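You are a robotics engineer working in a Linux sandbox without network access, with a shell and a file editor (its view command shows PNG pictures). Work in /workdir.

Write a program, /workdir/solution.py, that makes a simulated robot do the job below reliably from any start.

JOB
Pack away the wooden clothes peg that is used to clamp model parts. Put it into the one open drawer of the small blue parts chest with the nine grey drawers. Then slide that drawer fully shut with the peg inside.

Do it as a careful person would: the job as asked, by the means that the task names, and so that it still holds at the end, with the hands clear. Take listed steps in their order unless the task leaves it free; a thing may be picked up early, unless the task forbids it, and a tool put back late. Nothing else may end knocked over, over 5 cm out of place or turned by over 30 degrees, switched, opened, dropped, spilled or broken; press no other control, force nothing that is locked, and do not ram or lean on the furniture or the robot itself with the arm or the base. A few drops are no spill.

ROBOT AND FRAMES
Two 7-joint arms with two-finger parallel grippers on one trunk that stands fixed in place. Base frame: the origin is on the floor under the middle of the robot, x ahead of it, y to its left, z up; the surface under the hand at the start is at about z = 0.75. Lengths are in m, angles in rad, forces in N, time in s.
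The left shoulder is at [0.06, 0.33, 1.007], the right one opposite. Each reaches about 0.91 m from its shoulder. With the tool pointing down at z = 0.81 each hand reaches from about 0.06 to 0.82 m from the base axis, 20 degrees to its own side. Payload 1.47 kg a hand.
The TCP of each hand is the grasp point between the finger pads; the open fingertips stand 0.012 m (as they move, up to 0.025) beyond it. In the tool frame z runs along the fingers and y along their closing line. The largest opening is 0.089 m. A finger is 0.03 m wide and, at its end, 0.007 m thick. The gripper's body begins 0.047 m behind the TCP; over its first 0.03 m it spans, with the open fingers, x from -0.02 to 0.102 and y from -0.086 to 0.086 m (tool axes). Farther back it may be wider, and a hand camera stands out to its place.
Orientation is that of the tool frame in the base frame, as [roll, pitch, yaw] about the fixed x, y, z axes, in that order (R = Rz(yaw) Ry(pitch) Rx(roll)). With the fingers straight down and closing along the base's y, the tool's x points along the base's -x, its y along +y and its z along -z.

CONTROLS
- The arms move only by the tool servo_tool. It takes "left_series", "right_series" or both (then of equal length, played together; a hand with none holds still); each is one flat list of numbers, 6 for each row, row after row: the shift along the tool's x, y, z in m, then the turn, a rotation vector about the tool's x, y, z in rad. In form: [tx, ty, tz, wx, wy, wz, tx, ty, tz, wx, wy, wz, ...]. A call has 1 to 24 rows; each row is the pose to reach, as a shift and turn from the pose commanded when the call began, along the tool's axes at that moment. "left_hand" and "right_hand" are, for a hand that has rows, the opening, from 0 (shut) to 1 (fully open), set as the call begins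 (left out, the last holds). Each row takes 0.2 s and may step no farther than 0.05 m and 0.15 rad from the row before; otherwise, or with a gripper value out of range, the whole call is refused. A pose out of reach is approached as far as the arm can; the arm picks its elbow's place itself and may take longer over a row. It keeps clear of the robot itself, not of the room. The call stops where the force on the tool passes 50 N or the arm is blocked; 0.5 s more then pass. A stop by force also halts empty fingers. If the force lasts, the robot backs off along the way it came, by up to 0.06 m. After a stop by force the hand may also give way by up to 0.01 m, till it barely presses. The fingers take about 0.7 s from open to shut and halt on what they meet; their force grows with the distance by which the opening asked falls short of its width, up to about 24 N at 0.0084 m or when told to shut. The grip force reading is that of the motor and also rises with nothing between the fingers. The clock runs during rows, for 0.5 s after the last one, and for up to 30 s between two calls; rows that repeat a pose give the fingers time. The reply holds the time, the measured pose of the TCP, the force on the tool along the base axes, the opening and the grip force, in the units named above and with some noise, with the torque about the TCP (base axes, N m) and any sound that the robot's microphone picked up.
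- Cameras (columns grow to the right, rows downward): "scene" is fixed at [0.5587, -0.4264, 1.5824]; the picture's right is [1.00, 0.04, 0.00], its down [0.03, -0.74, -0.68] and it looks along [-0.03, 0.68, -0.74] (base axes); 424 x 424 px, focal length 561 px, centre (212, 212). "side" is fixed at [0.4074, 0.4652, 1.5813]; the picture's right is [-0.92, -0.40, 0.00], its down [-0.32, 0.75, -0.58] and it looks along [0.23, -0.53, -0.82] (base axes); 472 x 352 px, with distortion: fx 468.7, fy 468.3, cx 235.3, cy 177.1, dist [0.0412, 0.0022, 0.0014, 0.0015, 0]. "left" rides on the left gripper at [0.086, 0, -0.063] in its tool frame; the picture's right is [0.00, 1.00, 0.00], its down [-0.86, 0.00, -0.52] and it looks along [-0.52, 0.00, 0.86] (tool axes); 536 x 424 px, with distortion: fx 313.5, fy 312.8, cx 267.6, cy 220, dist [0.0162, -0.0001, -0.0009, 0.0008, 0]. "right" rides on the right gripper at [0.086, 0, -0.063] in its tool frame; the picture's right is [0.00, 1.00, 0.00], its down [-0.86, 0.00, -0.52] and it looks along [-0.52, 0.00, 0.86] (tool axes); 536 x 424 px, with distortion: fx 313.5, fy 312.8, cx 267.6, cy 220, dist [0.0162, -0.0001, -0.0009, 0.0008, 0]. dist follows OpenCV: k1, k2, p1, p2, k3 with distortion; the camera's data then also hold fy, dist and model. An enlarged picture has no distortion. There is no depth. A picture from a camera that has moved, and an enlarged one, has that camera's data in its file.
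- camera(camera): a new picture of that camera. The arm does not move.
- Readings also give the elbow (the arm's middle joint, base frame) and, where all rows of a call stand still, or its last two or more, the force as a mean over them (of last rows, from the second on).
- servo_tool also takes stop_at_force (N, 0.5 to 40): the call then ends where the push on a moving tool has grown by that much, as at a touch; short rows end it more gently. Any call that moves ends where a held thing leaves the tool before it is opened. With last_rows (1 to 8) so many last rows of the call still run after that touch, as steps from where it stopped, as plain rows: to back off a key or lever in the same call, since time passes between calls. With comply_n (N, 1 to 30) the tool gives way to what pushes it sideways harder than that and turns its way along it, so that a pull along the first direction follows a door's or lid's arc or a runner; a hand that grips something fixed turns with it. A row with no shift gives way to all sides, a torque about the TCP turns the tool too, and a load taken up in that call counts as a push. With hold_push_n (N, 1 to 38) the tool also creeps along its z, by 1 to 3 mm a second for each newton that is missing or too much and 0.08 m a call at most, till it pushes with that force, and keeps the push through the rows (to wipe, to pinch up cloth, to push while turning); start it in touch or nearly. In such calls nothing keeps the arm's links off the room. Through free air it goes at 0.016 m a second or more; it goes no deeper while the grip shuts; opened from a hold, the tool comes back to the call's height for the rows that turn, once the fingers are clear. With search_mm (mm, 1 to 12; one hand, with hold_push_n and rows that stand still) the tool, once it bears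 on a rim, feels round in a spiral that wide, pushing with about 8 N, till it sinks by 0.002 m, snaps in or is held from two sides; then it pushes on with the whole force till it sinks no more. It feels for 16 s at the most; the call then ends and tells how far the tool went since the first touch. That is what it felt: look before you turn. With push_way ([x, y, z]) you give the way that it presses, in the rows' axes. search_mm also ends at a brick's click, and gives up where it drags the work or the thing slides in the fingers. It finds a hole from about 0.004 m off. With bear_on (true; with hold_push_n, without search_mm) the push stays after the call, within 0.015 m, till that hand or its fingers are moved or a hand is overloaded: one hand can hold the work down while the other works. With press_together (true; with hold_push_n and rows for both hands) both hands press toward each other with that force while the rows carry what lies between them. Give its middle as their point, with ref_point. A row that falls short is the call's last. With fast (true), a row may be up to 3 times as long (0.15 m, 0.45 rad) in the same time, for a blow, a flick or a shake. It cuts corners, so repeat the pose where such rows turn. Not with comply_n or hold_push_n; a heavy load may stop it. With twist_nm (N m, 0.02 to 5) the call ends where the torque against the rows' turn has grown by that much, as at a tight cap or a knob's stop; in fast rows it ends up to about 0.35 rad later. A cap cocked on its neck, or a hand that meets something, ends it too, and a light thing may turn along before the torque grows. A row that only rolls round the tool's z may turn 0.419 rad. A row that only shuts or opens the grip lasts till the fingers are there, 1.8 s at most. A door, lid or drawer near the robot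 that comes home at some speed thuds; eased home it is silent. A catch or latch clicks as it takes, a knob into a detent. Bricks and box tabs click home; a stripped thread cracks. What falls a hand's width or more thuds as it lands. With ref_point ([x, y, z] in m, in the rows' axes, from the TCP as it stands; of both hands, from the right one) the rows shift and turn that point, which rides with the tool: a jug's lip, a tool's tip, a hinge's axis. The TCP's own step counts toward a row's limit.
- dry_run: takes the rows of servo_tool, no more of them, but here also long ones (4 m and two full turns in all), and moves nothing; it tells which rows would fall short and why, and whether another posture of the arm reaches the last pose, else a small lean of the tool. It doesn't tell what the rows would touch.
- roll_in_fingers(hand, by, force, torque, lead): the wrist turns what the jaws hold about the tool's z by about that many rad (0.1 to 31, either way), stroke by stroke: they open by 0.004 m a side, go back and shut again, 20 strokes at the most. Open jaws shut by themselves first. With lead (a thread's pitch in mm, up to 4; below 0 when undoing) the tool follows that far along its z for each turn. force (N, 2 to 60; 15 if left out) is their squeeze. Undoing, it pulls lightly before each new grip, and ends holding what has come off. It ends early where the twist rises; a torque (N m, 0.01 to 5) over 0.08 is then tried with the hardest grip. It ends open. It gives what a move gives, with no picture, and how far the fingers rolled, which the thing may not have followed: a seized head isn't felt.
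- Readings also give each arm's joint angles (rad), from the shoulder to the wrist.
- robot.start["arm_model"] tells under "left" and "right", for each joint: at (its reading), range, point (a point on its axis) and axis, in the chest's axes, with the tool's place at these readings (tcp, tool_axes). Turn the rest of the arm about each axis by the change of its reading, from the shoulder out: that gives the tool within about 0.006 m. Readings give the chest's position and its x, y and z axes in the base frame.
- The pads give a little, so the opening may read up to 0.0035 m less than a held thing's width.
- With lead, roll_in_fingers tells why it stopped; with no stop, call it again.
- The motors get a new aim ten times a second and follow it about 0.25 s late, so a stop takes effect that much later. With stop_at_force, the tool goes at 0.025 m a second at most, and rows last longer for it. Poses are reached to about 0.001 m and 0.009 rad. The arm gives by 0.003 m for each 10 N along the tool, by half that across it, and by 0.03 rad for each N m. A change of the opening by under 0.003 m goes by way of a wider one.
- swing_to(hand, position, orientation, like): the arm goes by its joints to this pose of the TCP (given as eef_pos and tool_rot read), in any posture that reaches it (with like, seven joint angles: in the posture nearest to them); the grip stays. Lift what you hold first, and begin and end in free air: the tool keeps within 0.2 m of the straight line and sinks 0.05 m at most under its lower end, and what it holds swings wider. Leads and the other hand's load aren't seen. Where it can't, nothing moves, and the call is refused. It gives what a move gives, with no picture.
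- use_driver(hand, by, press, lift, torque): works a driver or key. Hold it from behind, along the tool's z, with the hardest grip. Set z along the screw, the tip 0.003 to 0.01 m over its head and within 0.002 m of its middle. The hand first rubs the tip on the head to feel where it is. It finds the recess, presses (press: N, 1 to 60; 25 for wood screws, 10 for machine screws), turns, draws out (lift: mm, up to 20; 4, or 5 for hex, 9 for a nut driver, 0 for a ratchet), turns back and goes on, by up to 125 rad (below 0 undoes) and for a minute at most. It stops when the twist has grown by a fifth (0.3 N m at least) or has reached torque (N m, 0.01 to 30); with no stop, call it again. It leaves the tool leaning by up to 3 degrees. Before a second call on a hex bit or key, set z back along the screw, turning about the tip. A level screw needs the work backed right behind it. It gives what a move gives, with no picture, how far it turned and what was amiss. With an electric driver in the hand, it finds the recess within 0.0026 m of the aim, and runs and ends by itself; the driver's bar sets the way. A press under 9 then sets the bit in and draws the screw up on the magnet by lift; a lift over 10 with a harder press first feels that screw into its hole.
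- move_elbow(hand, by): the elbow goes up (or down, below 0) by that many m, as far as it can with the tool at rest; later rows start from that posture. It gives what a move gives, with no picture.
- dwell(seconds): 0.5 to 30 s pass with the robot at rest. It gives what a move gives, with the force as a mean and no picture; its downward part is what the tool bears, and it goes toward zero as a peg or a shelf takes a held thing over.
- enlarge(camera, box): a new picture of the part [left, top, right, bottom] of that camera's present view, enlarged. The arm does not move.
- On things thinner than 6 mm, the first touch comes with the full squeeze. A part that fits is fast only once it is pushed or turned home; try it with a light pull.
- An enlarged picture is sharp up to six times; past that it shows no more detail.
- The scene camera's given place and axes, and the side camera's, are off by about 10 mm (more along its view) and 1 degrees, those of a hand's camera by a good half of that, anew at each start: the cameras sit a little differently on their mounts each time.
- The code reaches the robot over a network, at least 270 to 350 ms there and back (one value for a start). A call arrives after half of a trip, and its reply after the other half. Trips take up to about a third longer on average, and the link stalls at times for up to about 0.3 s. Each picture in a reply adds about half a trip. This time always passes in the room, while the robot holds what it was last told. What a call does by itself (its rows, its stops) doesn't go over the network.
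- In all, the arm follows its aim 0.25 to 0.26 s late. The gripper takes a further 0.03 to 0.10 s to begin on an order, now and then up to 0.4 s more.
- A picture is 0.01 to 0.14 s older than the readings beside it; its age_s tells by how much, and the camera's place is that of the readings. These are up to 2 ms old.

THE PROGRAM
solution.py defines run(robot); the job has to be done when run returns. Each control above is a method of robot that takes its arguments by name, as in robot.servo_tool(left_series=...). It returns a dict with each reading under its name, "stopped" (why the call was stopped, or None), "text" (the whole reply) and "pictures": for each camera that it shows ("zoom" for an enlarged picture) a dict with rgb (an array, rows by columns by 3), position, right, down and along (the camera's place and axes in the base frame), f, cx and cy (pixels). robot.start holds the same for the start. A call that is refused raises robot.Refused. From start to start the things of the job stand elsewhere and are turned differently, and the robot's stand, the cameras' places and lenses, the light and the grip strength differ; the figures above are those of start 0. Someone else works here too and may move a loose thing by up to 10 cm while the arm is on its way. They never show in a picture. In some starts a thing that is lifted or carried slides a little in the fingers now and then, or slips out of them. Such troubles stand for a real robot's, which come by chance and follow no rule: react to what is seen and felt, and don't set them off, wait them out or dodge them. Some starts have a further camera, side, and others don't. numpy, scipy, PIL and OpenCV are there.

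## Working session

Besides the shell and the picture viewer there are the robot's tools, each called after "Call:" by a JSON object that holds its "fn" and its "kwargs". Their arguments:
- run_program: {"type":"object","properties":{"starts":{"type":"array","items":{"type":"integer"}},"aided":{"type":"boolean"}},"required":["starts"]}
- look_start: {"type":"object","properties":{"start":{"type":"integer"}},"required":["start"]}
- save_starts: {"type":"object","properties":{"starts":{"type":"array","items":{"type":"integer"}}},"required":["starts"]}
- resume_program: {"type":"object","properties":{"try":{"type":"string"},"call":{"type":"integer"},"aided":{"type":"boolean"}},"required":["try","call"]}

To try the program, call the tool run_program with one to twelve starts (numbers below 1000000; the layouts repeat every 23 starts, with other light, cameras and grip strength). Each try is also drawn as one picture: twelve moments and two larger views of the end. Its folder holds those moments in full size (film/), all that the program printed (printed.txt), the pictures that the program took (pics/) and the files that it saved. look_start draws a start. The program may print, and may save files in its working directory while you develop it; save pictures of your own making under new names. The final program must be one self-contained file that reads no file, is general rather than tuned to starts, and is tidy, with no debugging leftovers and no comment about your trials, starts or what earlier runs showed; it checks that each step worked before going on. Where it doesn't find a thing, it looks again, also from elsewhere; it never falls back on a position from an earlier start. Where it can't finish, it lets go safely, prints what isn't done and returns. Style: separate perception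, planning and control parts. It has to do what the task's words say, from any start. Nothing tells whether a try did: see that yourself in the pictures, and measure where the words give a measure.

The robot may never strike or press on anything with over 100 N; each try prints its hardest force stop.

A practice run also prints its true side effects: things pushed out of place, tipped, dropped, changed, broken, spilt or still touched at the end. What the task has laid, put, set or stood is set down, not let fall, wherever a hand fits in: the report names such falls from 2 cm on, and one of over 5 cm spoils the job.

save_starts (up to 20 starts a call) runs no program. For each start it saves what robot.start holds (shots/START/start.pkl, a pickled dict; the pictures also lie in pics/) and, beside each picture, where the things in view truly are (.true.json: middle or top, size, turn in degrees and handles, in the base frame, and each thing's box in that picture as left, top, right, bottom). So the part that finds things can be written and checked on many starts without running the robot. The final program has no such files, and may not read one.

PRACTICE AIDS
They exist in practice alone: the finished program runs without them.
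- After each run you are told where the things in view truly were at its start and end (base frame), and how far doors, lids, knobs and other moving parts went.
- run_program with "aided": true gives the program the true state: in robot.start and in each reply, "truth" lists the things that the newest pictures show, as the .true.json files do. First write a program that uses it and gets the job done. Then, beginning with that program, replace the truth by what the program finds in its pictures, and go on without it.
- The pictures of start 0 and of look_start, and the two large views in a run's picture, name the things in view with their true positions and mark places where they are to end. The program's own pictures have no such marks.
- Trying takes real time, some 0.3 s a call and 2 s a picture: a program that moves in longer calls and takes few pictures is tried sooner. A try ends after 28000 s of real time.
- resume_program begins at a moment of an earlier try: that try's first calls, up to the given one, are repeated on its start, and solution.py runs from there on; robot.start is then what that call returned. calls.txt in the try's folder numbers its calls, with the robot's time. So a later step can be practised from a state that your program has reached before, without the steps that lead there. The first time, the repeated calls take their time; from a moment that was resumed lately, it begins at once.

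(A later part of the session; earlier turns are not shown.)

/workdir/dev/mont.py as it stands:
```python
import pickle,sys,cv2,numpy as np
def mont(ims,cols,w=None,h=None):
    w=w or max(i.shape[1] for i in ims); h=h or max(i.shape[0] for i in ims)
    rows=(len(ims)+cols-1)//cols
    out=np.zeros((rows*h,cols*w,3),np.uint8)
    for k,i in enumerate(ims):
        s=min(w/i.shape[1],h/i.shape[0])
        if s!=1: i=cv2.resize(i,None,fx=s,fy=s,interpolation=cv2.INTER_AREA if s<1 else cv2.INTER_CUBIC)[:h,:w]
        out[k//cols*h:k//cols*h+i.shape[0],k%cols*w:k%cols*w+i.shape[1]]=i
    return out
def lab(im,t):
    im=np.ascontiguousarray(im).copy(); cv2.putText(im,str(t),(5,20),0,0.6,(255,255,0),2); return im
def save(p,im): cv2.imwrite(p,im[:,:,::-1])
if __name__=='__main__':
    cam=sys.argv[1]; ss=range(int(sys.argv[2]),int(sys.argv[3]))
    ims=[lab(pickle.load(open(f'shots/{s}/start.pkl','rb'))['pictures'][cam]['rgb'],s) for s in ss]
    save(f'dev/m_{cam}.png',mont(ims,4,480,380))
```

View /workdir/dev/m_scene.png

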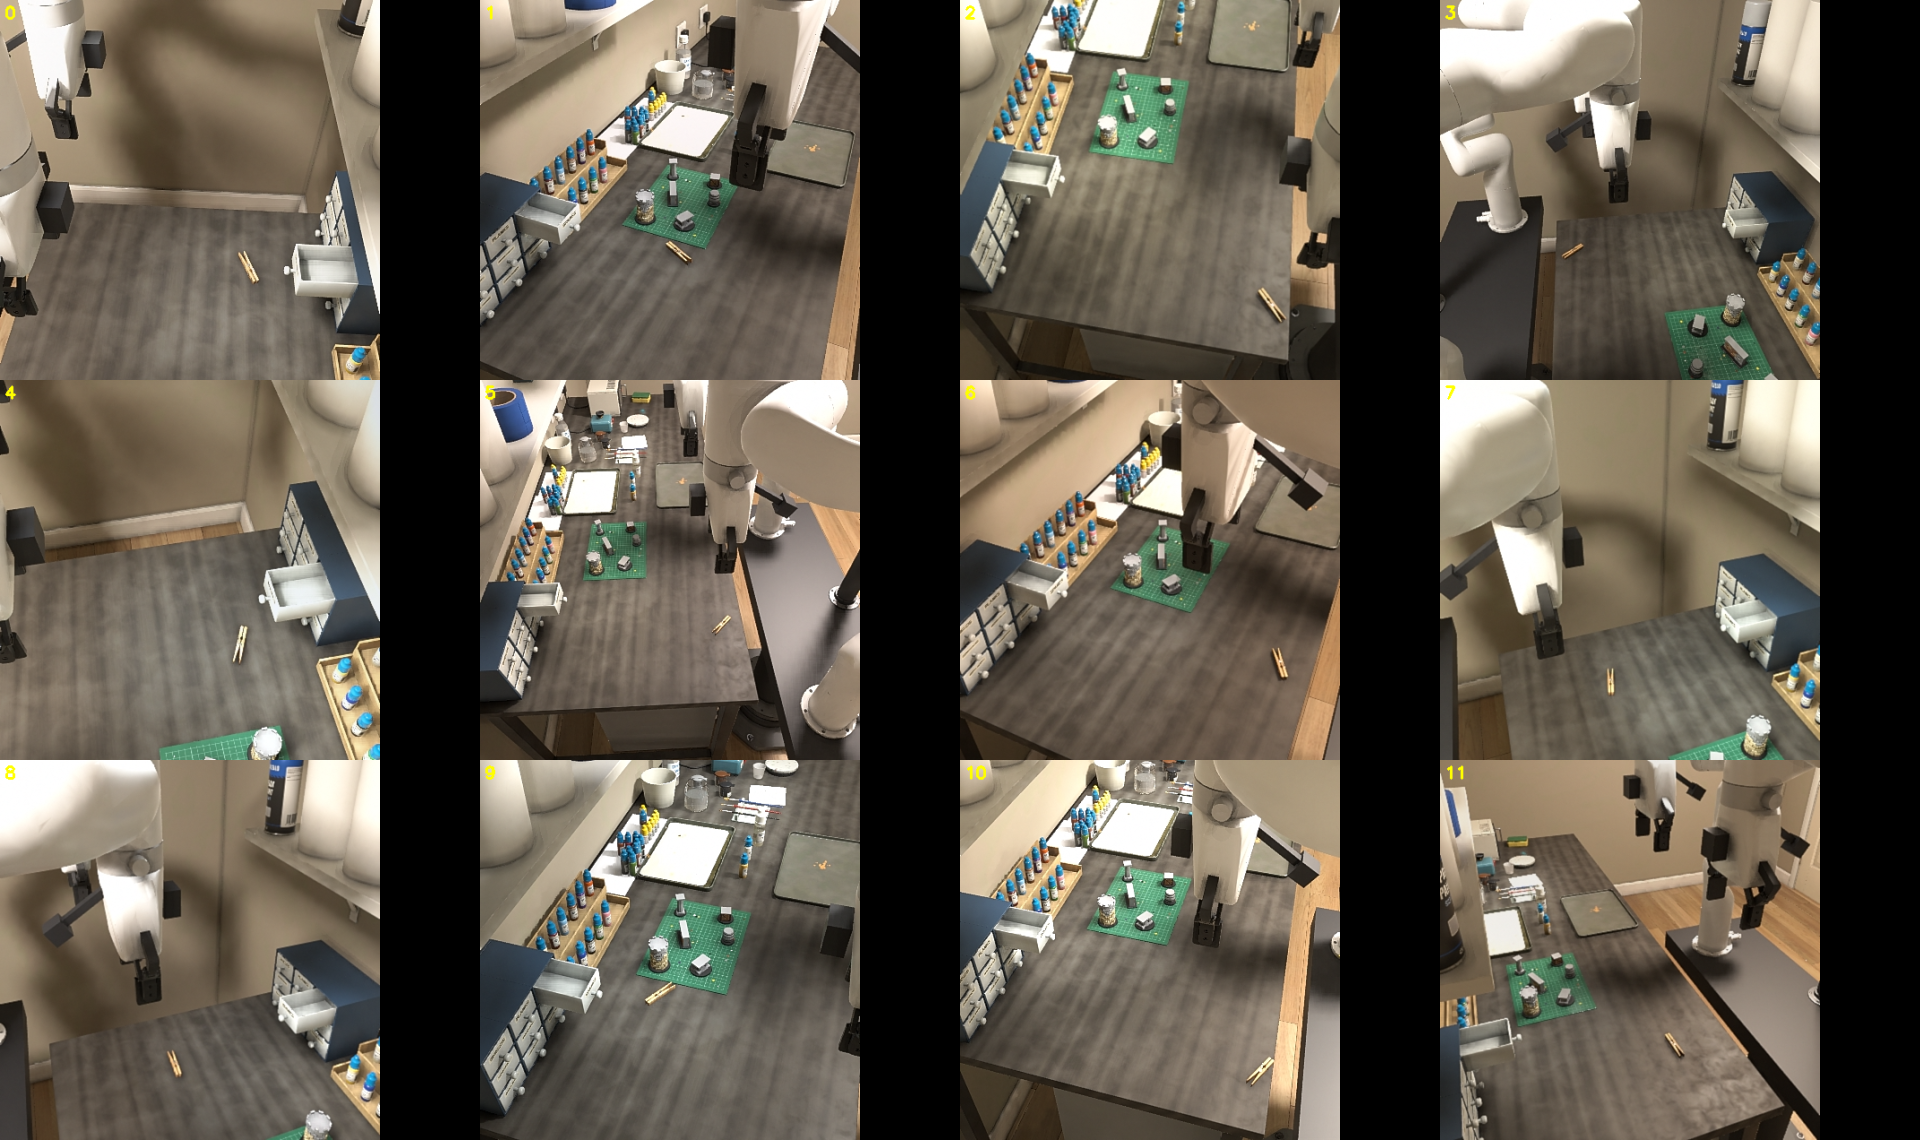

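View /workdir/dev/m_left.png

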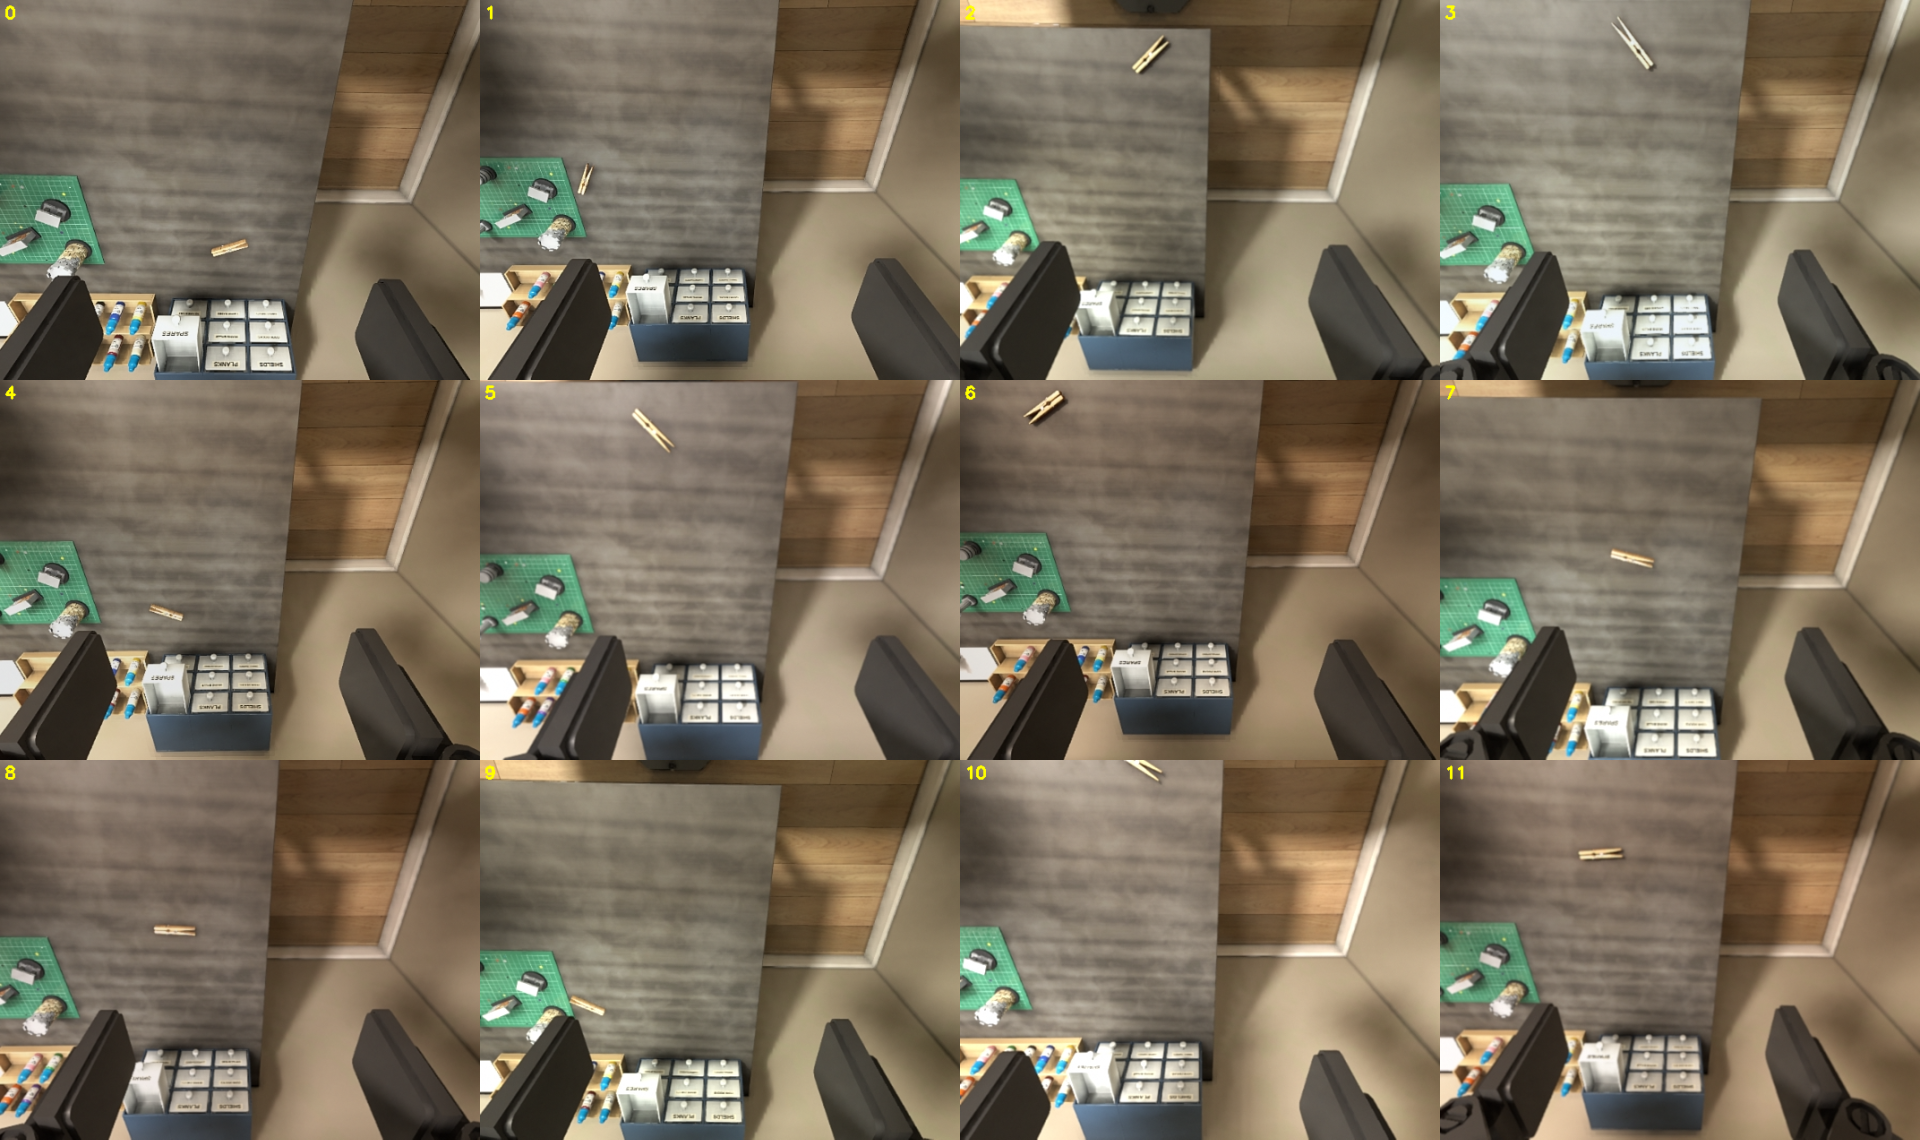

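View /workdir/dev/m_side.png

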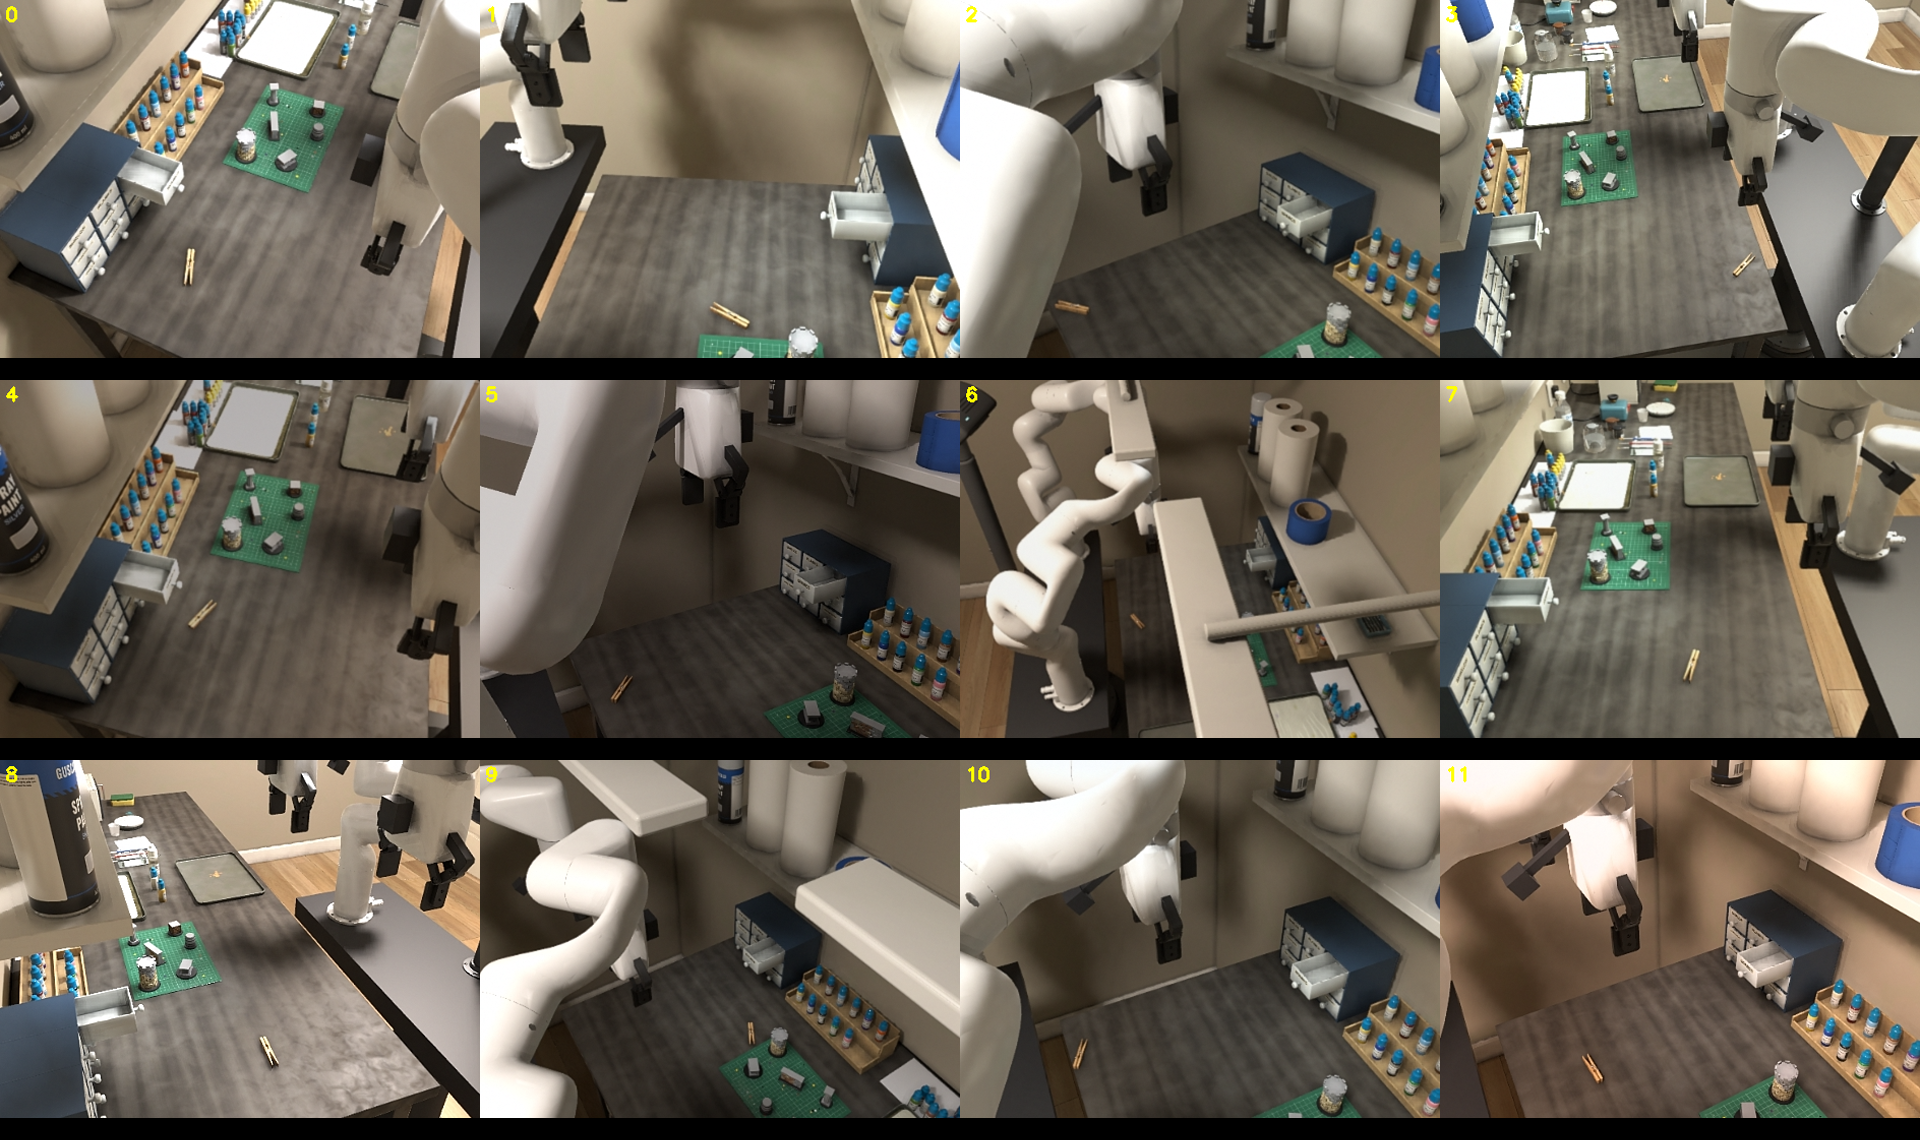

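```bash
cd /workdir; python3 dev/mont.py side 12 24; python3 dev/mont.py scene 12 24;  python3 dev/mont.py right 12 24; cat > dev/t.py <<'E'
import json,glob,pickle
seen={}
for s in range(40):
    for f in glob.glob(f'shots/{s}/pics/*.true.json'):
        T=json.load(open(f))['things']
        dr=[t for t in T if 'drawer' in t['name']][0]
        for t in T:
            if 'peg' in t['name'] or 'drawer' in t['name']: continue
            c=[round(t['centre'][0]-dr['centre'][0],3),round(t['centre'][1]-dr['centre'][1],3),t['centre'][2]]
            seen.setdefault(t['name'],set()).add((tuple(c),tuple(t.get('size',[])),tuple(t.get('foot_top_z',[]))))
for k,v in seen.items(): print(k,v)
for s in range(40):
    d=pickle.load(open(f'shots/{s}/start.pkl','rb'))
    print(s,[(c,p['rgb'].shape[:2],p['f'],p['position'].round(2).tolist()) for c,p in d['pictures'].items()], d['left_tool_rot'],d['right_tool_rot'])
E
python3 dev/t.py
```

```text
model altar {((-0.206, -0.223, 0.766), (0.05, 0.05, 0.026), (0.753, 0.779))}
model barrel {((-0.243, -0.325, 0.77), (0.032, 0.032, 0.034), (0.753, 0.786))}
model tower {((-0.116, -0.208, 0.788), (0.05, 0.05, 0.07), (0.753, 0.822))}
masking tape {((0.015, -0.246, 1.222), (0.112, 0.112, 0.025), (1.21, 1.235)), ((0.015, -0.246, 1.272), (0.112, 0.112, 0.025), (1.26, 1.285)), ((0.015, -0.246, 1.247), (0.112, 0.112, 0.025), (1.235, 1.26))}
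kitchen roll {((0.015, 0.055, 1.325), (0.112, 0.112, 0.23), (1.21, 1.44)), ((0.016, -0.077, 1.325), (0.112, 0.112, 0.23), (1.21, 1.44))}
spray can {((-0.005, 0.196, 1.299), (0.066, 0.066, 0.179), (1.21, 1.389))}
lid {((-0.005, 0.196, 1.383), (0.066, 0.066, 0.051), (1.357, 1.409))}
work mat {((-0.176, -0.303, 0.751), (0.27, 0.2, 0.003), (0.75, 0.753))}
model crate {((-0.221, -0.398, 0.767), (0.04, 0.04, 0.028), (0.753, 0.78))}
model wall {((-0.146, -0.301, 0.77), (0.062, 0.026, 0.034), (0.753, 0.787))}
0 [('scene', (424, 424), 561.3, [0.56, -0.43, 1.58]), ('right', (424, 536), 313.5, [0.29, -0.12, 1.19]), ('left', (424, 536), 313.5, [0.27, 0.16, 1.18]), ('side', (352, 472), 468.7, [0.41, 0.47, 1.58])] [-3.141, 0.0, 3.141] [-3.141, 0.0, -3.142]
1 [('scene', (424, 424), 531.0, [0.29, 0.56, 1.46]), ('right', (424, 536), 313.5, [0.28, -0.15, 1.28]), ('left', (424, 536), 313.5, [0.27, 0.16, 1.28]), ('side', (352, 472), 468.7, [0.56, -0.6, 1.46])] [3.141, 0.0, 3.141] [-3.141, 0.0, -3.142]
2 [('scene', (424, 424), 582.5, [0.47, 0.51, 1.71]), ('right', (424, 536), 313.5, [0.26, -0.18, 1.23]), ('left', (424, 536), 313.5, [0.26, 0.19, 1.28]), ('side', (352, 472), 468.7, [0.13, -0.67, 1.47])] [-3.142, 0.0, 3.142] [3.141, 0.0, -3.141]
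3 [('scene', (424, 424), 397.7, [0.3, -0.66, 1.51]), ('right', (424, 536), 313.5, [0.28, -0.13, 1.24]), ('left', (424, 536), 313.5, [0.25, 0.2, 1.2]), ('side', (352, 472), 421.3, [0.5, 0.63, 1.62])] [3.14, -0.002, -3.141] [-3.141, 0.0, -3.141]
4 [('scene', (424, 424), 582.5, [0.5, -0.4, 1.6]), ('right', (424, 536), 313.5, [0.29, -0.11, 1.22]), ('left', (424, 536), 313.5, [0.28, 0.15, 1.24]), ('side', (352, 472), 468.7, [0.48, 0.44, 1.6])] [3.142, 0.0, -3.141] [3.142, 0.0, 3.141]
5 [('scene', (424, 424), 396.0, [0.43, 0.63, 1.62]), ('right', (424, 536), 313.5, [0.28, -0.14, 1.26]), ('left', (424, 536), 313.5, [0.25, 0.2, 1.24]), ('side', (352, 472), 468.7, [0.09, -0.66, 1.41])] [-3.142, 0.0, -3.141] [3.141, 0.0, -3.141]
6 [('scene', (424, 424), 582.5, [0.22, 0.61, 1.57]), ('right', (424, 536), 313.5, [0.26, -0.17, 1.27]), ('left', (424, 536), 313.5, [0.27, 0.15, 1.28]), ('side', (352, 472), 468.7, [0.3, -1.2, 2.09])] [-3.142, 0.0, 3.142] [-3.142, 0.0, 3.141]
7 [('scene', (424, 424), 482.1, [0.31, -0.62, 1.46]), ('right', (424, 536), 313.5, [0.26, -0.17, 1.2]), ('left', (424, 536), 313.5, [0.28, 0.15, 1.18]), ('side', (352, 472), 468.7, [0.53, 0.64, 1.46])] [-3.141, 0.0, -3.141] [-3.142, 0.0, -3.141]
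8 [('scene', (424, 424), 472.3, [0.28, -0.57, 1.44]), ('right', (424, 536), 313.5, [0.29, -0.11, 1.2]), ('left', (424, 536), 313.5, [0.25, 0.19, 1.21]), ('side', (352, 472), 468.7, [0.74, 0.65, 1.44])] [-3.141, 0.0, 3.142] [-3.142, 0.0, -3.141]
9 [('scene', (424, 424), 582.5, [0.45, 0.53, 1.58]), ('right', (424, 536), 313.5, [0.25, -0.19, 1.28]), ('left', (424, 536), 313.5, [0.27, 0.16, 1.22]), ('side', (352, 472), 468.7, [0.16, -0.74, 1.8])] [-3.141, 0.0, -3.142] [-3.141, 0.0, 3.141]
10 [('scene', (424, 424), 582.5, [0.31, 0.66, 1.6]), ('right', (424, 536), 313.5, [0.28, -0.13, 1.26]), ('left', (424, 536), 313.5, [0.27, 0.16, 1.24]), ('side', (352, 472), 468.7, [0.22, -0.62, 1.6])] [3.142, 0.0, -3.141] [-3.142, 0.0, -3.141]
11 [('scene', (424, 424), 462.6, [0.7, 0.65, 1.48]), ('right', (424, 536), 313.5, [0.28, -0.13, 1.26]), ('left', (424, 536), 313.5, [0.27, 0.16, 1.24]), ('side', (352, 472), 468.7, [0.21, -0.59, 1.52])] [3.141, 0.0, -3.142] [3.141, 0.0, 3.141]
12 [('scene', (424, 424), 425.2, [0.41, 0.71, 1.45]), ('right', (424, 536), 313.5, [0.28, -0.14, 1.24]), ('left', (424, 536), 313.5, [0.25, 0.2, 1.28]), ('side', (352, 472), 468.7, [0.52, -0.63, 1.49])] [3.142, 0.0, -3.142] [3.141, 0.0, 3.142]
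13 [('scene', (424, 424), 489.5, [0.48, 0.55, 1.59]), ('right', (424, 536), 313.5, [0.28, -0.13, 1.22]), ('left', (424, 536), 313.5, [0.27, 0.16, 1.18]), ('side', (352, 472), 468.7, [0.29, -0.49, 1.59])] [-3.142, 0.0, 3.142] [3.141, 0.0, -3.142]
14 [('scene', (424, 424), 582.5, [0.14, 0.61, 1.48]), ('right', (424, 536), 313.5, [0.29, -0.11, 1.23]), ('left', (424, 536), 313.5, [0.26, 0.17, 1.27]), ('side', (352, 472), 429.4, [0.29, -0.61, 1.48])] [-3.141, 0.0, 3.141] [3.141, 0.0, -3.142]
15 [('scene', (424, 424), 456.0, [0.67, 0.68, 1.4]), ('right', (424, 536), 313.5, [0.26, -0.18, 1.25]), ('left', (424, 536), 313.5, [0.29, 0.12, 1.2]), ('side', (352, 472), 468.7, [0.48, -0.58, 1.64])] [-3.141, 0.0, 3.141] [-3.142, 0.0, -3.141]
16 [('scene', (424, 424), 448.0, [0.36, -0.45, 1.64]), ('right', (424, 536), 313.5, [0.27, -0.16, 1.27]), ('left', (424, 536), 313.5, [0.27, 0.17, 1.24]), ('side', (352, 472), 468.7, [0.42, 0.61, 1.52])] [-3.142, 0.0, 3.141] [3.142, 0.0, 3.141]
17 [('scene', (424, 424), 480.0, [0.65, 0.59, 1.46]), ('right', (424, 536), 313.5, [0.27, -0.16, 1.23]), ('left', (424, 536), 313.5, [0.28, 0.14, 1.23]), ('side', (352, 472), 468.7, [0.27, -0.52, 1.46])] [3.141, 0.0, 3.141] [3.142, 0.0, 3.141]
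18 [('scene', (424, 424), 539.3, [0.29, -0.42, 1.55]), ('right', (424, 536), 313.5, [0.29, -0.11, 1.28]), ('left', (424, 536), 313.5, [0.28, 0.15, 1.19]), ('side', (352, 472), 468.7, [0.21, 0.5, 1.46])] [3.142, 0.0, -3.141] [3.142, 0.0, -3.141]
19 [('scene', (424, 424), 582.5, [0.1, 0.71, 1.42]), ('right', (424, 536), 313.5, [0.29, -0.12, 1.25]), ('left', (424, 536), 313.5, [0.26, 0.19, 1.27]), ('side', (352, 472), 468.7, [0.17, -0.67, 1.42])] [-3.141, 0.0, -3.141] [3.142, 0.0, 3.141]
20 [('scene', (424, 424), 488.4, [0.22, 0.62, 1.49]), ('right', (424, 536), 313.5, [0.29, -0.12, 1.25]), ('left', (424, 536), 313.5, [0.25, 0.19, 1.21]), ('side', (352, 472), 468.7, [0.5, -0.53, 1.57])] [3.142, 0.0, -3.142] [3.141, 0.0, -3.142]
21 [('scene', (424, 424), 582.5, [0.45, 0.54, 1.54]), ('right', (424, 536), 313.5, [0.26, -0.19, 1.27]), ('left', (424, 536), 313.5, [0.27, 0.15, 1.25]), ('side', (352, 472), 468.7, [0.29, -0.43, 1.6])] [3.141, 0.0, 3.141] [-3.141, 0.0, -3.141]
22 [('scene', (424, 424), 582.5, [0.15, 0.62, 1.47]), ('right', (424, 536), 313.5, [0.27, -0.17, 1.2]), ('left', (424, 536), 313.5, [0.26, 0.18, 1.21]), ('side', (352, 472), 459.6, [0.23, -0.64, 1.47])] [3.141, 0.0, -3.142] [3.142, 0.0, 3.141]
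23 [('scene', (424, 424), 492.4, [0.74, 0.64, 1.4]), ('right', (424, 536), 313.5, [0.28, -0.14, 1.23]), ('left', (424, 536), 313.5, [0.27, 0.16, 1.25]), ('side', (352, 472), 468.7, [0.45, -0.41, 1.6])] [3.141, 0.0, -3.142] [3.141, 0.0, -3.142]
24 [('scene', (424, 424), 535.3, [0.22, 0.47, 1.5]), ('right', (424, 536), 313.5, [0.28, -0.14, 1.25]), ('left', (424, 536), 313.5, [0.29, 0.11, 1.23]), ('side', (352, 472), 409.6, [0.22, -0.49, 1.5])] [3.141, 0.0, -3.141] [3.141, 0.0, -3.142]
25 [('scene', (424, 424), 377.6, [0.4, 0.57, 1.63]), ('right', (424, 536), 313.5, [0.34, -0.24, 1.25]), ('left', (424, 536), 313.5, [0.27, 0.16, 1.23]), ('side', (352, 472), 468.7, [0.53, -0.19, 1.86])] [-3.141, 0.0, -3.142] [3.141, 0.0, 3.141]
26 [('scene', (424, 424), 582.5, [0.2, 0.73, 1.49]), ('right', (424, 536), 313.5, [0.29, -0.12, 1.23]), ('left', (424, 536), 313.5, [0.25, 0.21, 1.27]), ('side', (352, 472), 451.1, [0.34, -0.67, 1.49])] [-3.141, 0.0, 3.141] [-3.141, 0.0, 3.141]
27 [('scene', (424, 424), 582.5, [0.05, -0.82, 1.61]), ('right', (424, 536), 313.5, [0.26, -0.18, 1.24]), ('left', (424, 536), 313.5, [0.26, 0.19, 1.28]), ('side', (352, 472), 468.7, [0.17, 0.56, 1.42])] [3.141, 0.0, 3.142] [3.141, 0.0, 3.142]
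28 [('scene', (424, 424), 390.7, [0.44, 0.59, 1.64]), ('right', (424, 536), 313.5, [0.28, -0.14, 1.28]), ('left', (424, 536), 313.5, [0.27, 0.16, 1.2]), ('side', (352, 472), 468.7, [0.36, -0.81, 1.9])] [3.141, 0.0, 3.142] [-3.141, 0.0, -3.141]
29 [('scene', (424, 424), 529.8, [0.23, -0.66, 1.55]), ('right', (424, 536), 313.5, [0.26, -0.18, 1.18]), ('left', (424, 536), 313.5, [0.27, 0.16, 1.24]), ('side', (352, 472), 468.7, [0.59, 0.64, 1.54])] [-3.141, 0.0, 3.141] [-3.142, 0.0, -3.141]
30 [('scene', (424, 424), 481.1, [0.23, -0.52, 1.48]), ('right', (424, 536), 313.5, [0.29, -0.12, 1.18]), ('left', (424, 536), 313.5, [0.26, 0.19, 1.26]), ('side', (352, 472), 468.7, [0.37, 0.65, 1.48])] [-3.141, 0.0, -3.141] [-3.142, 0.0, -3.141]
31 [('scene', (424, 424), 511.9, [0.2, -0.59, 1.42]), ('right', (424, 536), 313.5, [0.28, -0.14, 1.27]), ('left', (424, 536), 313.5, [0.28, 0.13, 1.21]), ('side', (352, 472), 443.0, [0.82, 0.59, 1.42])] [3.141, 0.0, 3.141] [3.141, 0.0, -3.141]
32 [('scene', (424, 424), 582.5, [0.14, -0.83, 1.63]), ('right', (424, 536), 313.5, [0.28, -0.13, 1.26]), ('left', (424, 536), 313.5, [0.27, 0.17, 1.28]), ('side', (352, 472), 468.7, [0.66, 0.67, 1.44])] [3.142, 0.0, -3.142] [3.142, 0.0, 3.141]
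33 [('scene', (424, 424), 581.1, [0.28, -0.64, 1.61]), ('right', (424, 536), 313.5, [0.28, -0.14, 1.25]), ('left', (424, 536), 313.5, [0.29, 0.11, 1.25]), ('side', (352, 472), 407.9, [0.49, 0.61, 1.61])] [-3.141, 0.0, 3.141] [3.141, 0.0, 3.141]
34 [('scene', (424, 424), 436.7, [0.51, -0.63, 1.51]), ('right', (424, 536), 313.5, [0.27, -0.15, 1.18]), ('left', (424, 536), 313.5, [0.25, 0.2, 1.28]), ('side', (352, 472), 468.7, [0.39, 0.68, 1.51])] [-3.141, 0.0, -3.141] [-3.141, 0.0, 3.141]
35 [('scene', (424, 424), 470.4, [0.19, 0.54, 1.58]), ('right', (424, 536), 313.5, [0.28, -0.14, 1.18]), ('left', (424, 536), 313.5, [0.25, 0.2, 1.24]), ('side', (352, 472), 468.7, [0.51, -0.48, 1.64])] [3.14, -0.002, -3.142] [3.142, 0.0, -3.141]
36 [('scene', (424, 424), 461.3, [0.29, 0.6, 1.48]), ('right', (424, 536), 313.5, [0.26, -0.18, 1.25]), ('left', (424, 536), 313.5, [0.26, 0.18, 1.22]), ('side', (352, 472), 463.0, [0.2, -0.57, 1.48])] [-3.142, 0.0, 3.141] [3.142, 0.0, -3.141]
37 [('scene', (424, 424), 429.8, [0.56, -0.5, 1.62]), ('right', (424, 536), 313.5, [0.29, -0.11, 1.23]), ('left', (424, 536), 313.5, [0.26, 0.18, 1.24]), ('side', (352, 472), 468.7, [0.37, 0.58, 1.6])] [-3.141, 0.0, -3.142] [3.142, 0.0, -3.142]
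38 [('scene', (424, 424), 442.3, [0.53, 0.66, 1.5]), ('right', (424, 536), 313.5, [0.26, -0.19, 1.28]), ('left', (424, 536), 313.5, [0.27, 0.17, 1.18]), ('side', (352, 472), 464.4, [0.35, -0.67, 1.5])] [-3.141, 0.0, -3.141] [3.141, 0.0, -3.141]
39 [('scene', (424, 424), 510.0, [0.22, -0.55, 1.53]), ('right', (424, 536), 313.5, [0.27, -0.16, 1.28]), ('left', (424, 536), 313.5, [0.28, 0.14, 1.25]), ('side', (352, 472), 468.7, [0.54, 0.59, 1.53])] [-3.141, 0.0, 3.142] [-3.141, 0.0, -3.142]
```

View /workdir/dev/m_side.png

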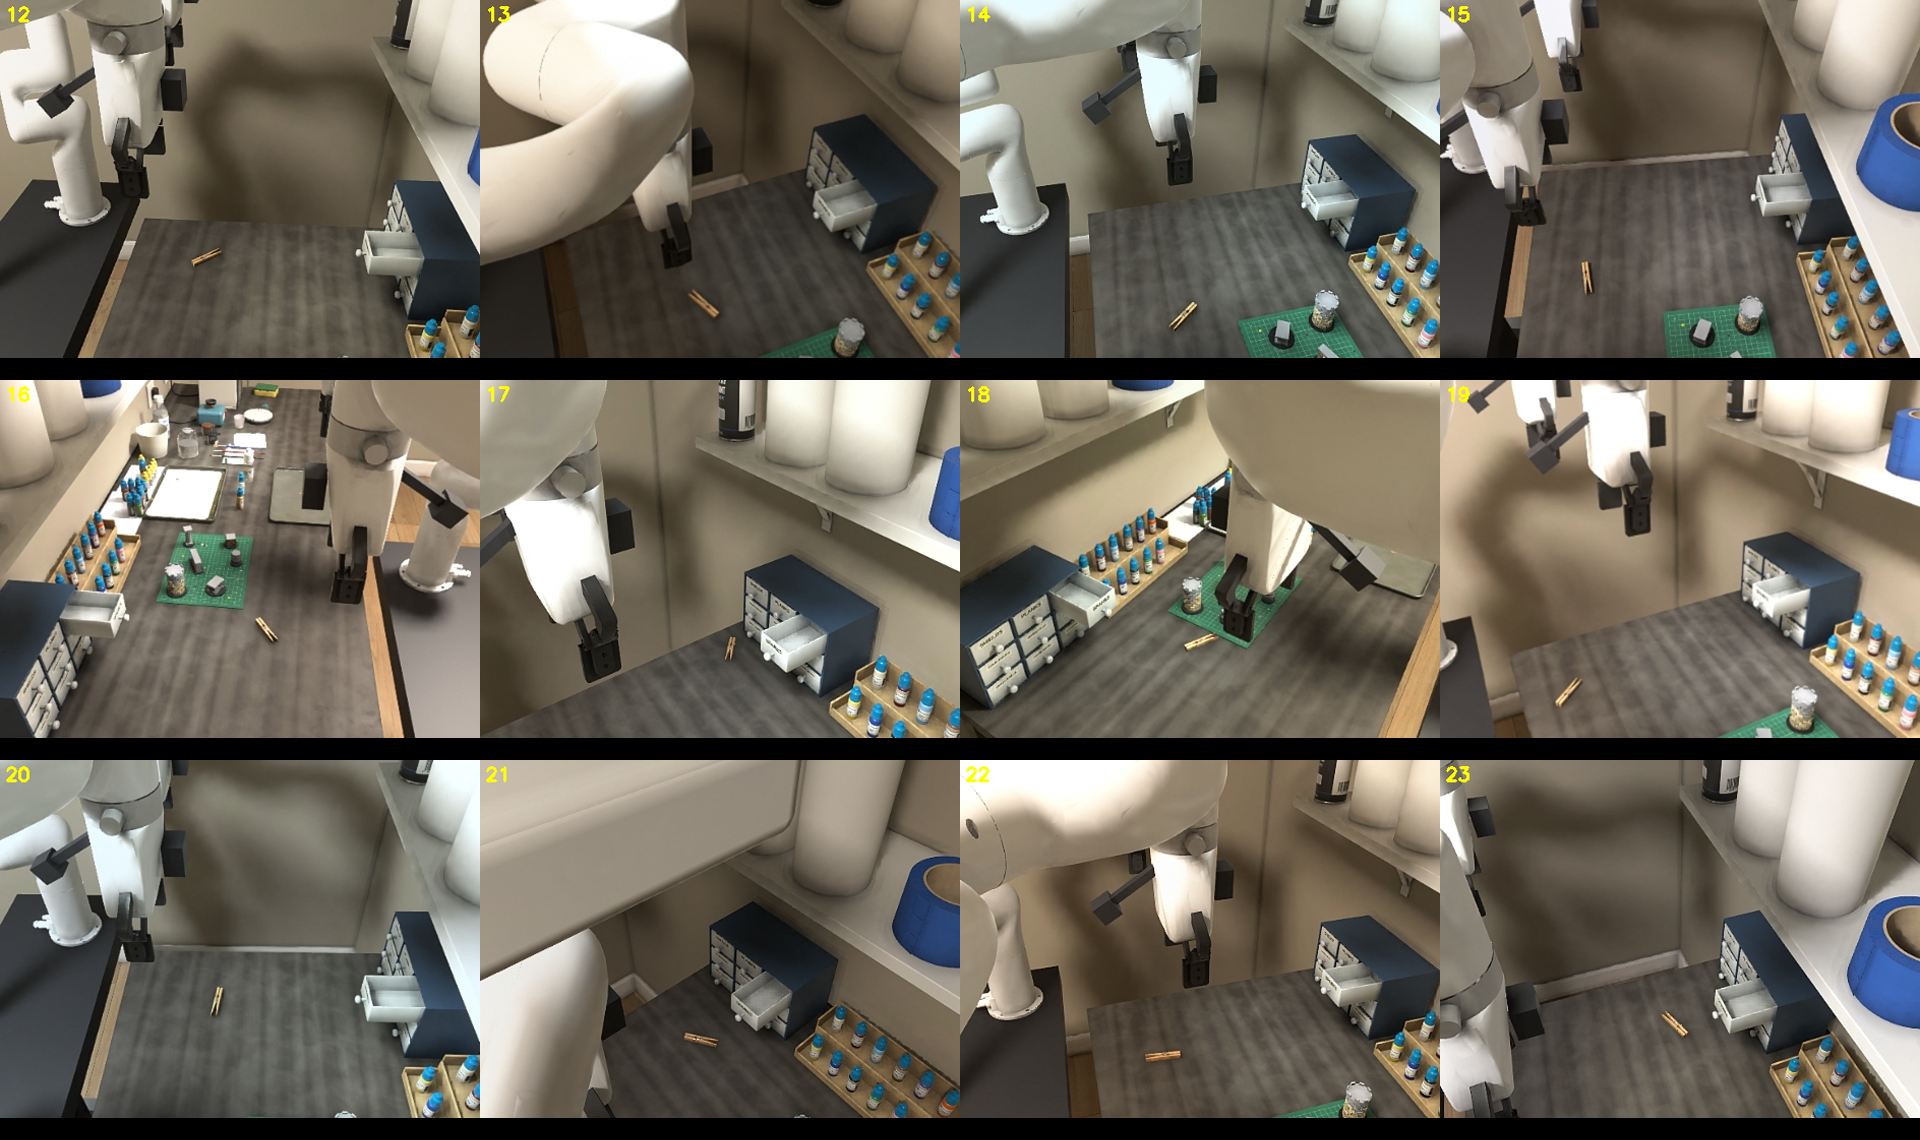

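View /workdir/dev/m_right.png

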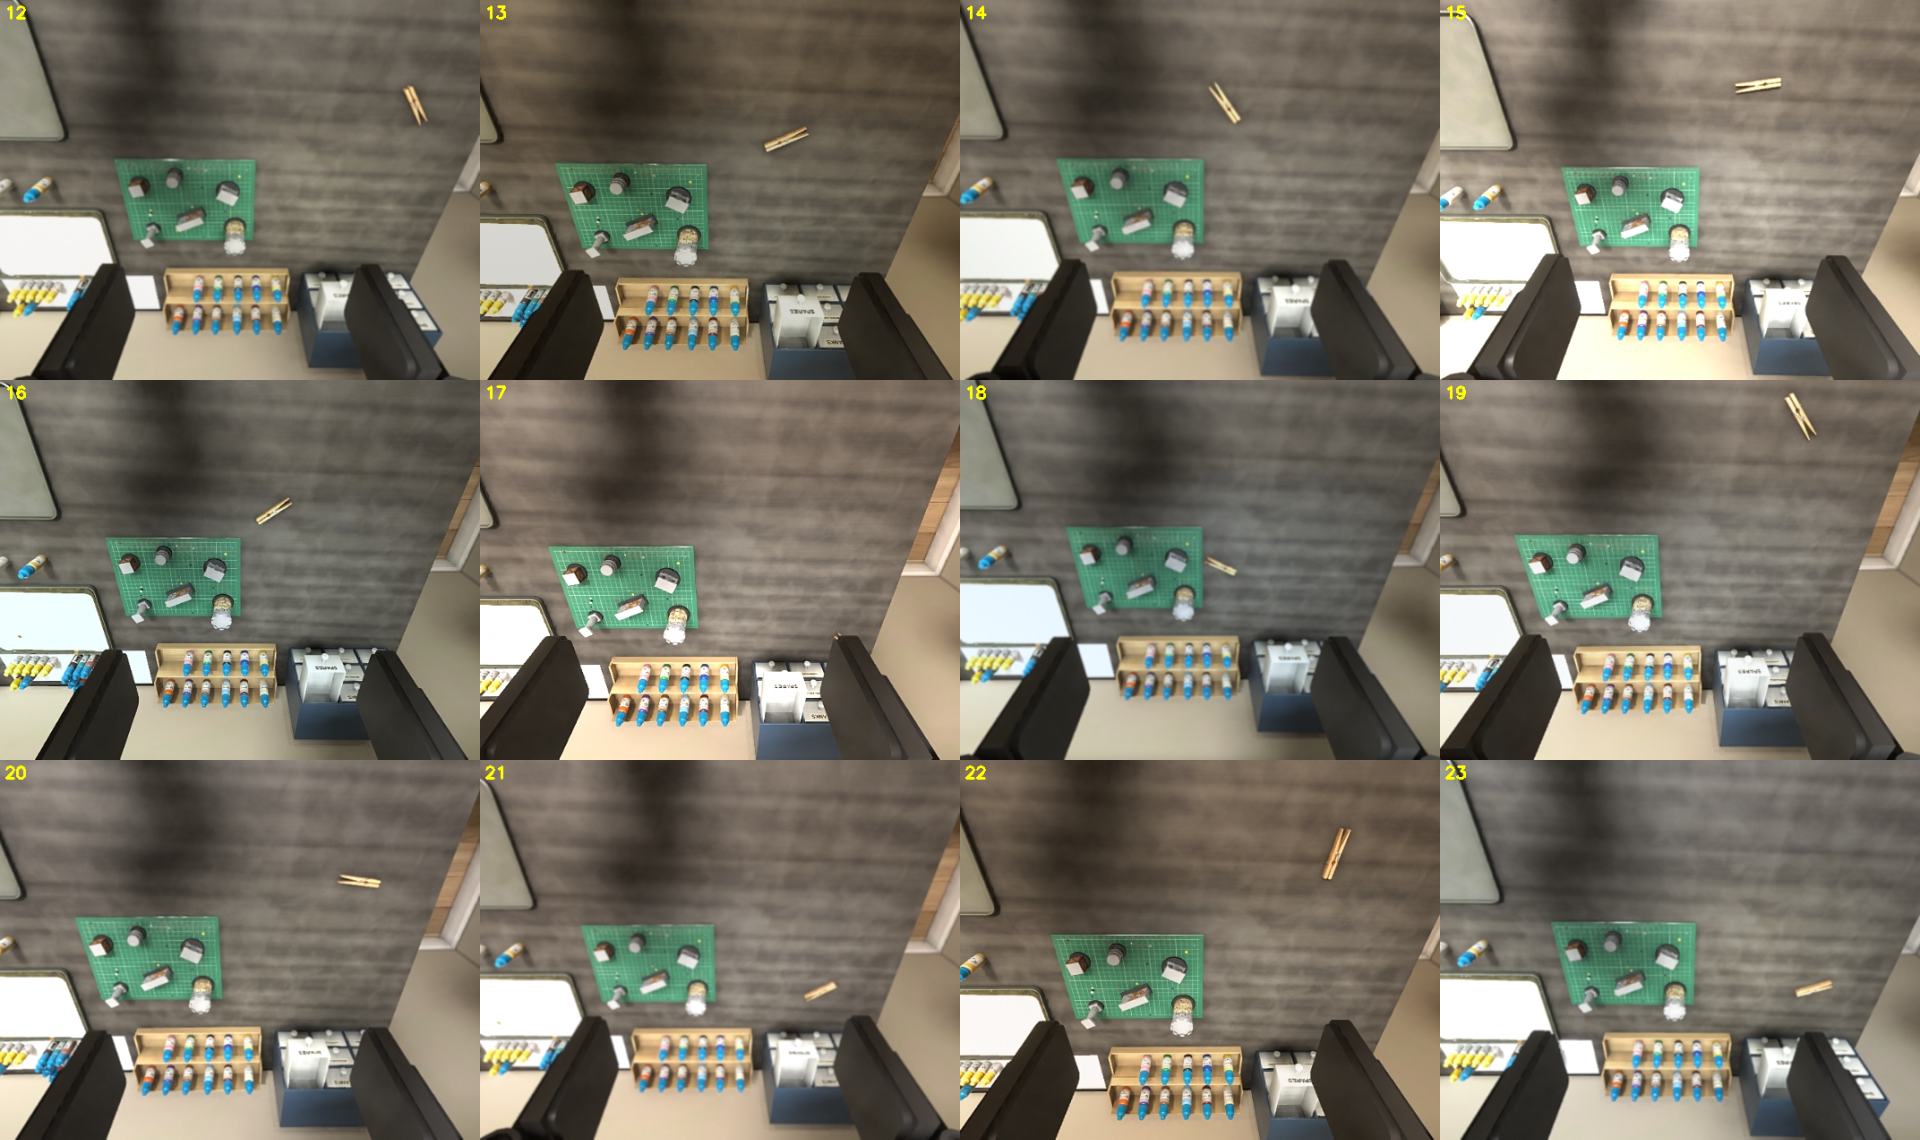

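```bash
cd /workdir; cat > dev/explore_lib.py <<'E'
import numpy as np, pickle
from scipy.spatial.transform import Rotation as Rot
DOWN=np.diag([-1.,1,-1])
def ori(yaw=0,lean=0,roll=0):
    "degrees; lean>0: fingers point forward"
    return (Rot.from_euler('z',yaw,degrees=True)*Rot.from_euler('x',roll,degrees=True)*Rot.from_euler('y',-lean,degrees=True)).as_matrix()@DOWN
class X:
    def __init__(s,robot):
        s.r=robot; s.last=robot.start; s.log=[]
    def pose(s,h): return np.array(s.last[h+'_eef_pos']),Rot.from_euler('xyz',s.last[h+'_tool_rot']).as_matrix()
    def go(s,h,p,R,grip=None,step=0.04,**kw):
        for _ in range(4):
            p0,R0=s.pose(h)
            t=R0.T@(np.array(p)-p0); w=Rot.from_matrix(R0.T@R).as_rotvec()
            n=max(1,int(np.ceil(max(np.linalg.norm(t)/step,np.linalg.norm(w)/0.13))))
            rows=[np.r_[t,w]*(k+1)/n for k in range(min(n,22))]
            rows+=[rows[-1]]*2
            a={h+'_series':np.array(rows).ravel().tolist()}
            if grip is not None: a[h+'_hand']=grip
            s.last=s.r.servo_tool(**a,**kw)
            if n<=22 or s.last['stopped']: break
        p1,R1=s.pose(h)
        print(h,'go',np.round(p,3),'err',np.round(p1-p,4),round(np.linalg.norm(Rot.from_matrix(R1.T@R).as_rotvec()),3),s.last['stopped'],s.last[h+'_joint angles'],s.last[h+'_elbow'],s.last[h+'_contact_force'],s.last['clock'],list(s.last.get('pictures',{})))
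    def shot(s,cam,tag,box=None):
        r=s.r.camera(camera=cam) if box is None else s.r.enlarge(camera=cam,box=box)
        pic=list(r['pictures'].values())[0]
        s.log.append(dict(tag=tag,cam=cam,pic=pic,read={k:v for k,v in s.last.items() if k!='pictures'},reply={k:v for k,v in r.items() if k!='pictures'}))
        pickle.dump(s.log,open('log.pkl','wb'))
        return r
E
cat dev/explore_lib.py > solution.py; cat >> solution.py <<'E'
def run(robot):
    x=X(robot)
    x.go('right',[0.36,-0.36,1.08],ori())
    print(x.last['text'])
    x.go('left',[0.45,0.10,1.02],ori())
    r=x.shot('left','a'); print(r['text'])
    r=x.shot('left','a_zoom',[100,200,368,412]); print(r['text'],{k:v for k,v in r['pictures']['zoom'].items() if k!='rgb'})
    for i,(p,o) in enumerate([([0.52,0.10,1.0],(0,20)),([0.62,0.08,0.98],(0,25)),([0.6,0.12,0.92],(0,45)),([0.6,0.25,0.98],(-35,25)),([0.6,-0.08,0.98],(35,25)),([0.5,0.1,1.05],(0,65)),([0.5,0.1,1.15],(0,85))]):
        x.go('left',p,ori(*o)); x.shot('left','v%d'%i)
    x.go('left',[0.5,0.1,1.0],ori(0,30))
    x.go('left',[0.5,0.1,0.83],ori(0,0))
    x.shot('scene','sc'); x.shot('side','sd')
    x.shot('scene','scz',[300,180,424,380]); x.shot('side','sdz',[0,110,200,300])
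E
```

```text
(no output)
```

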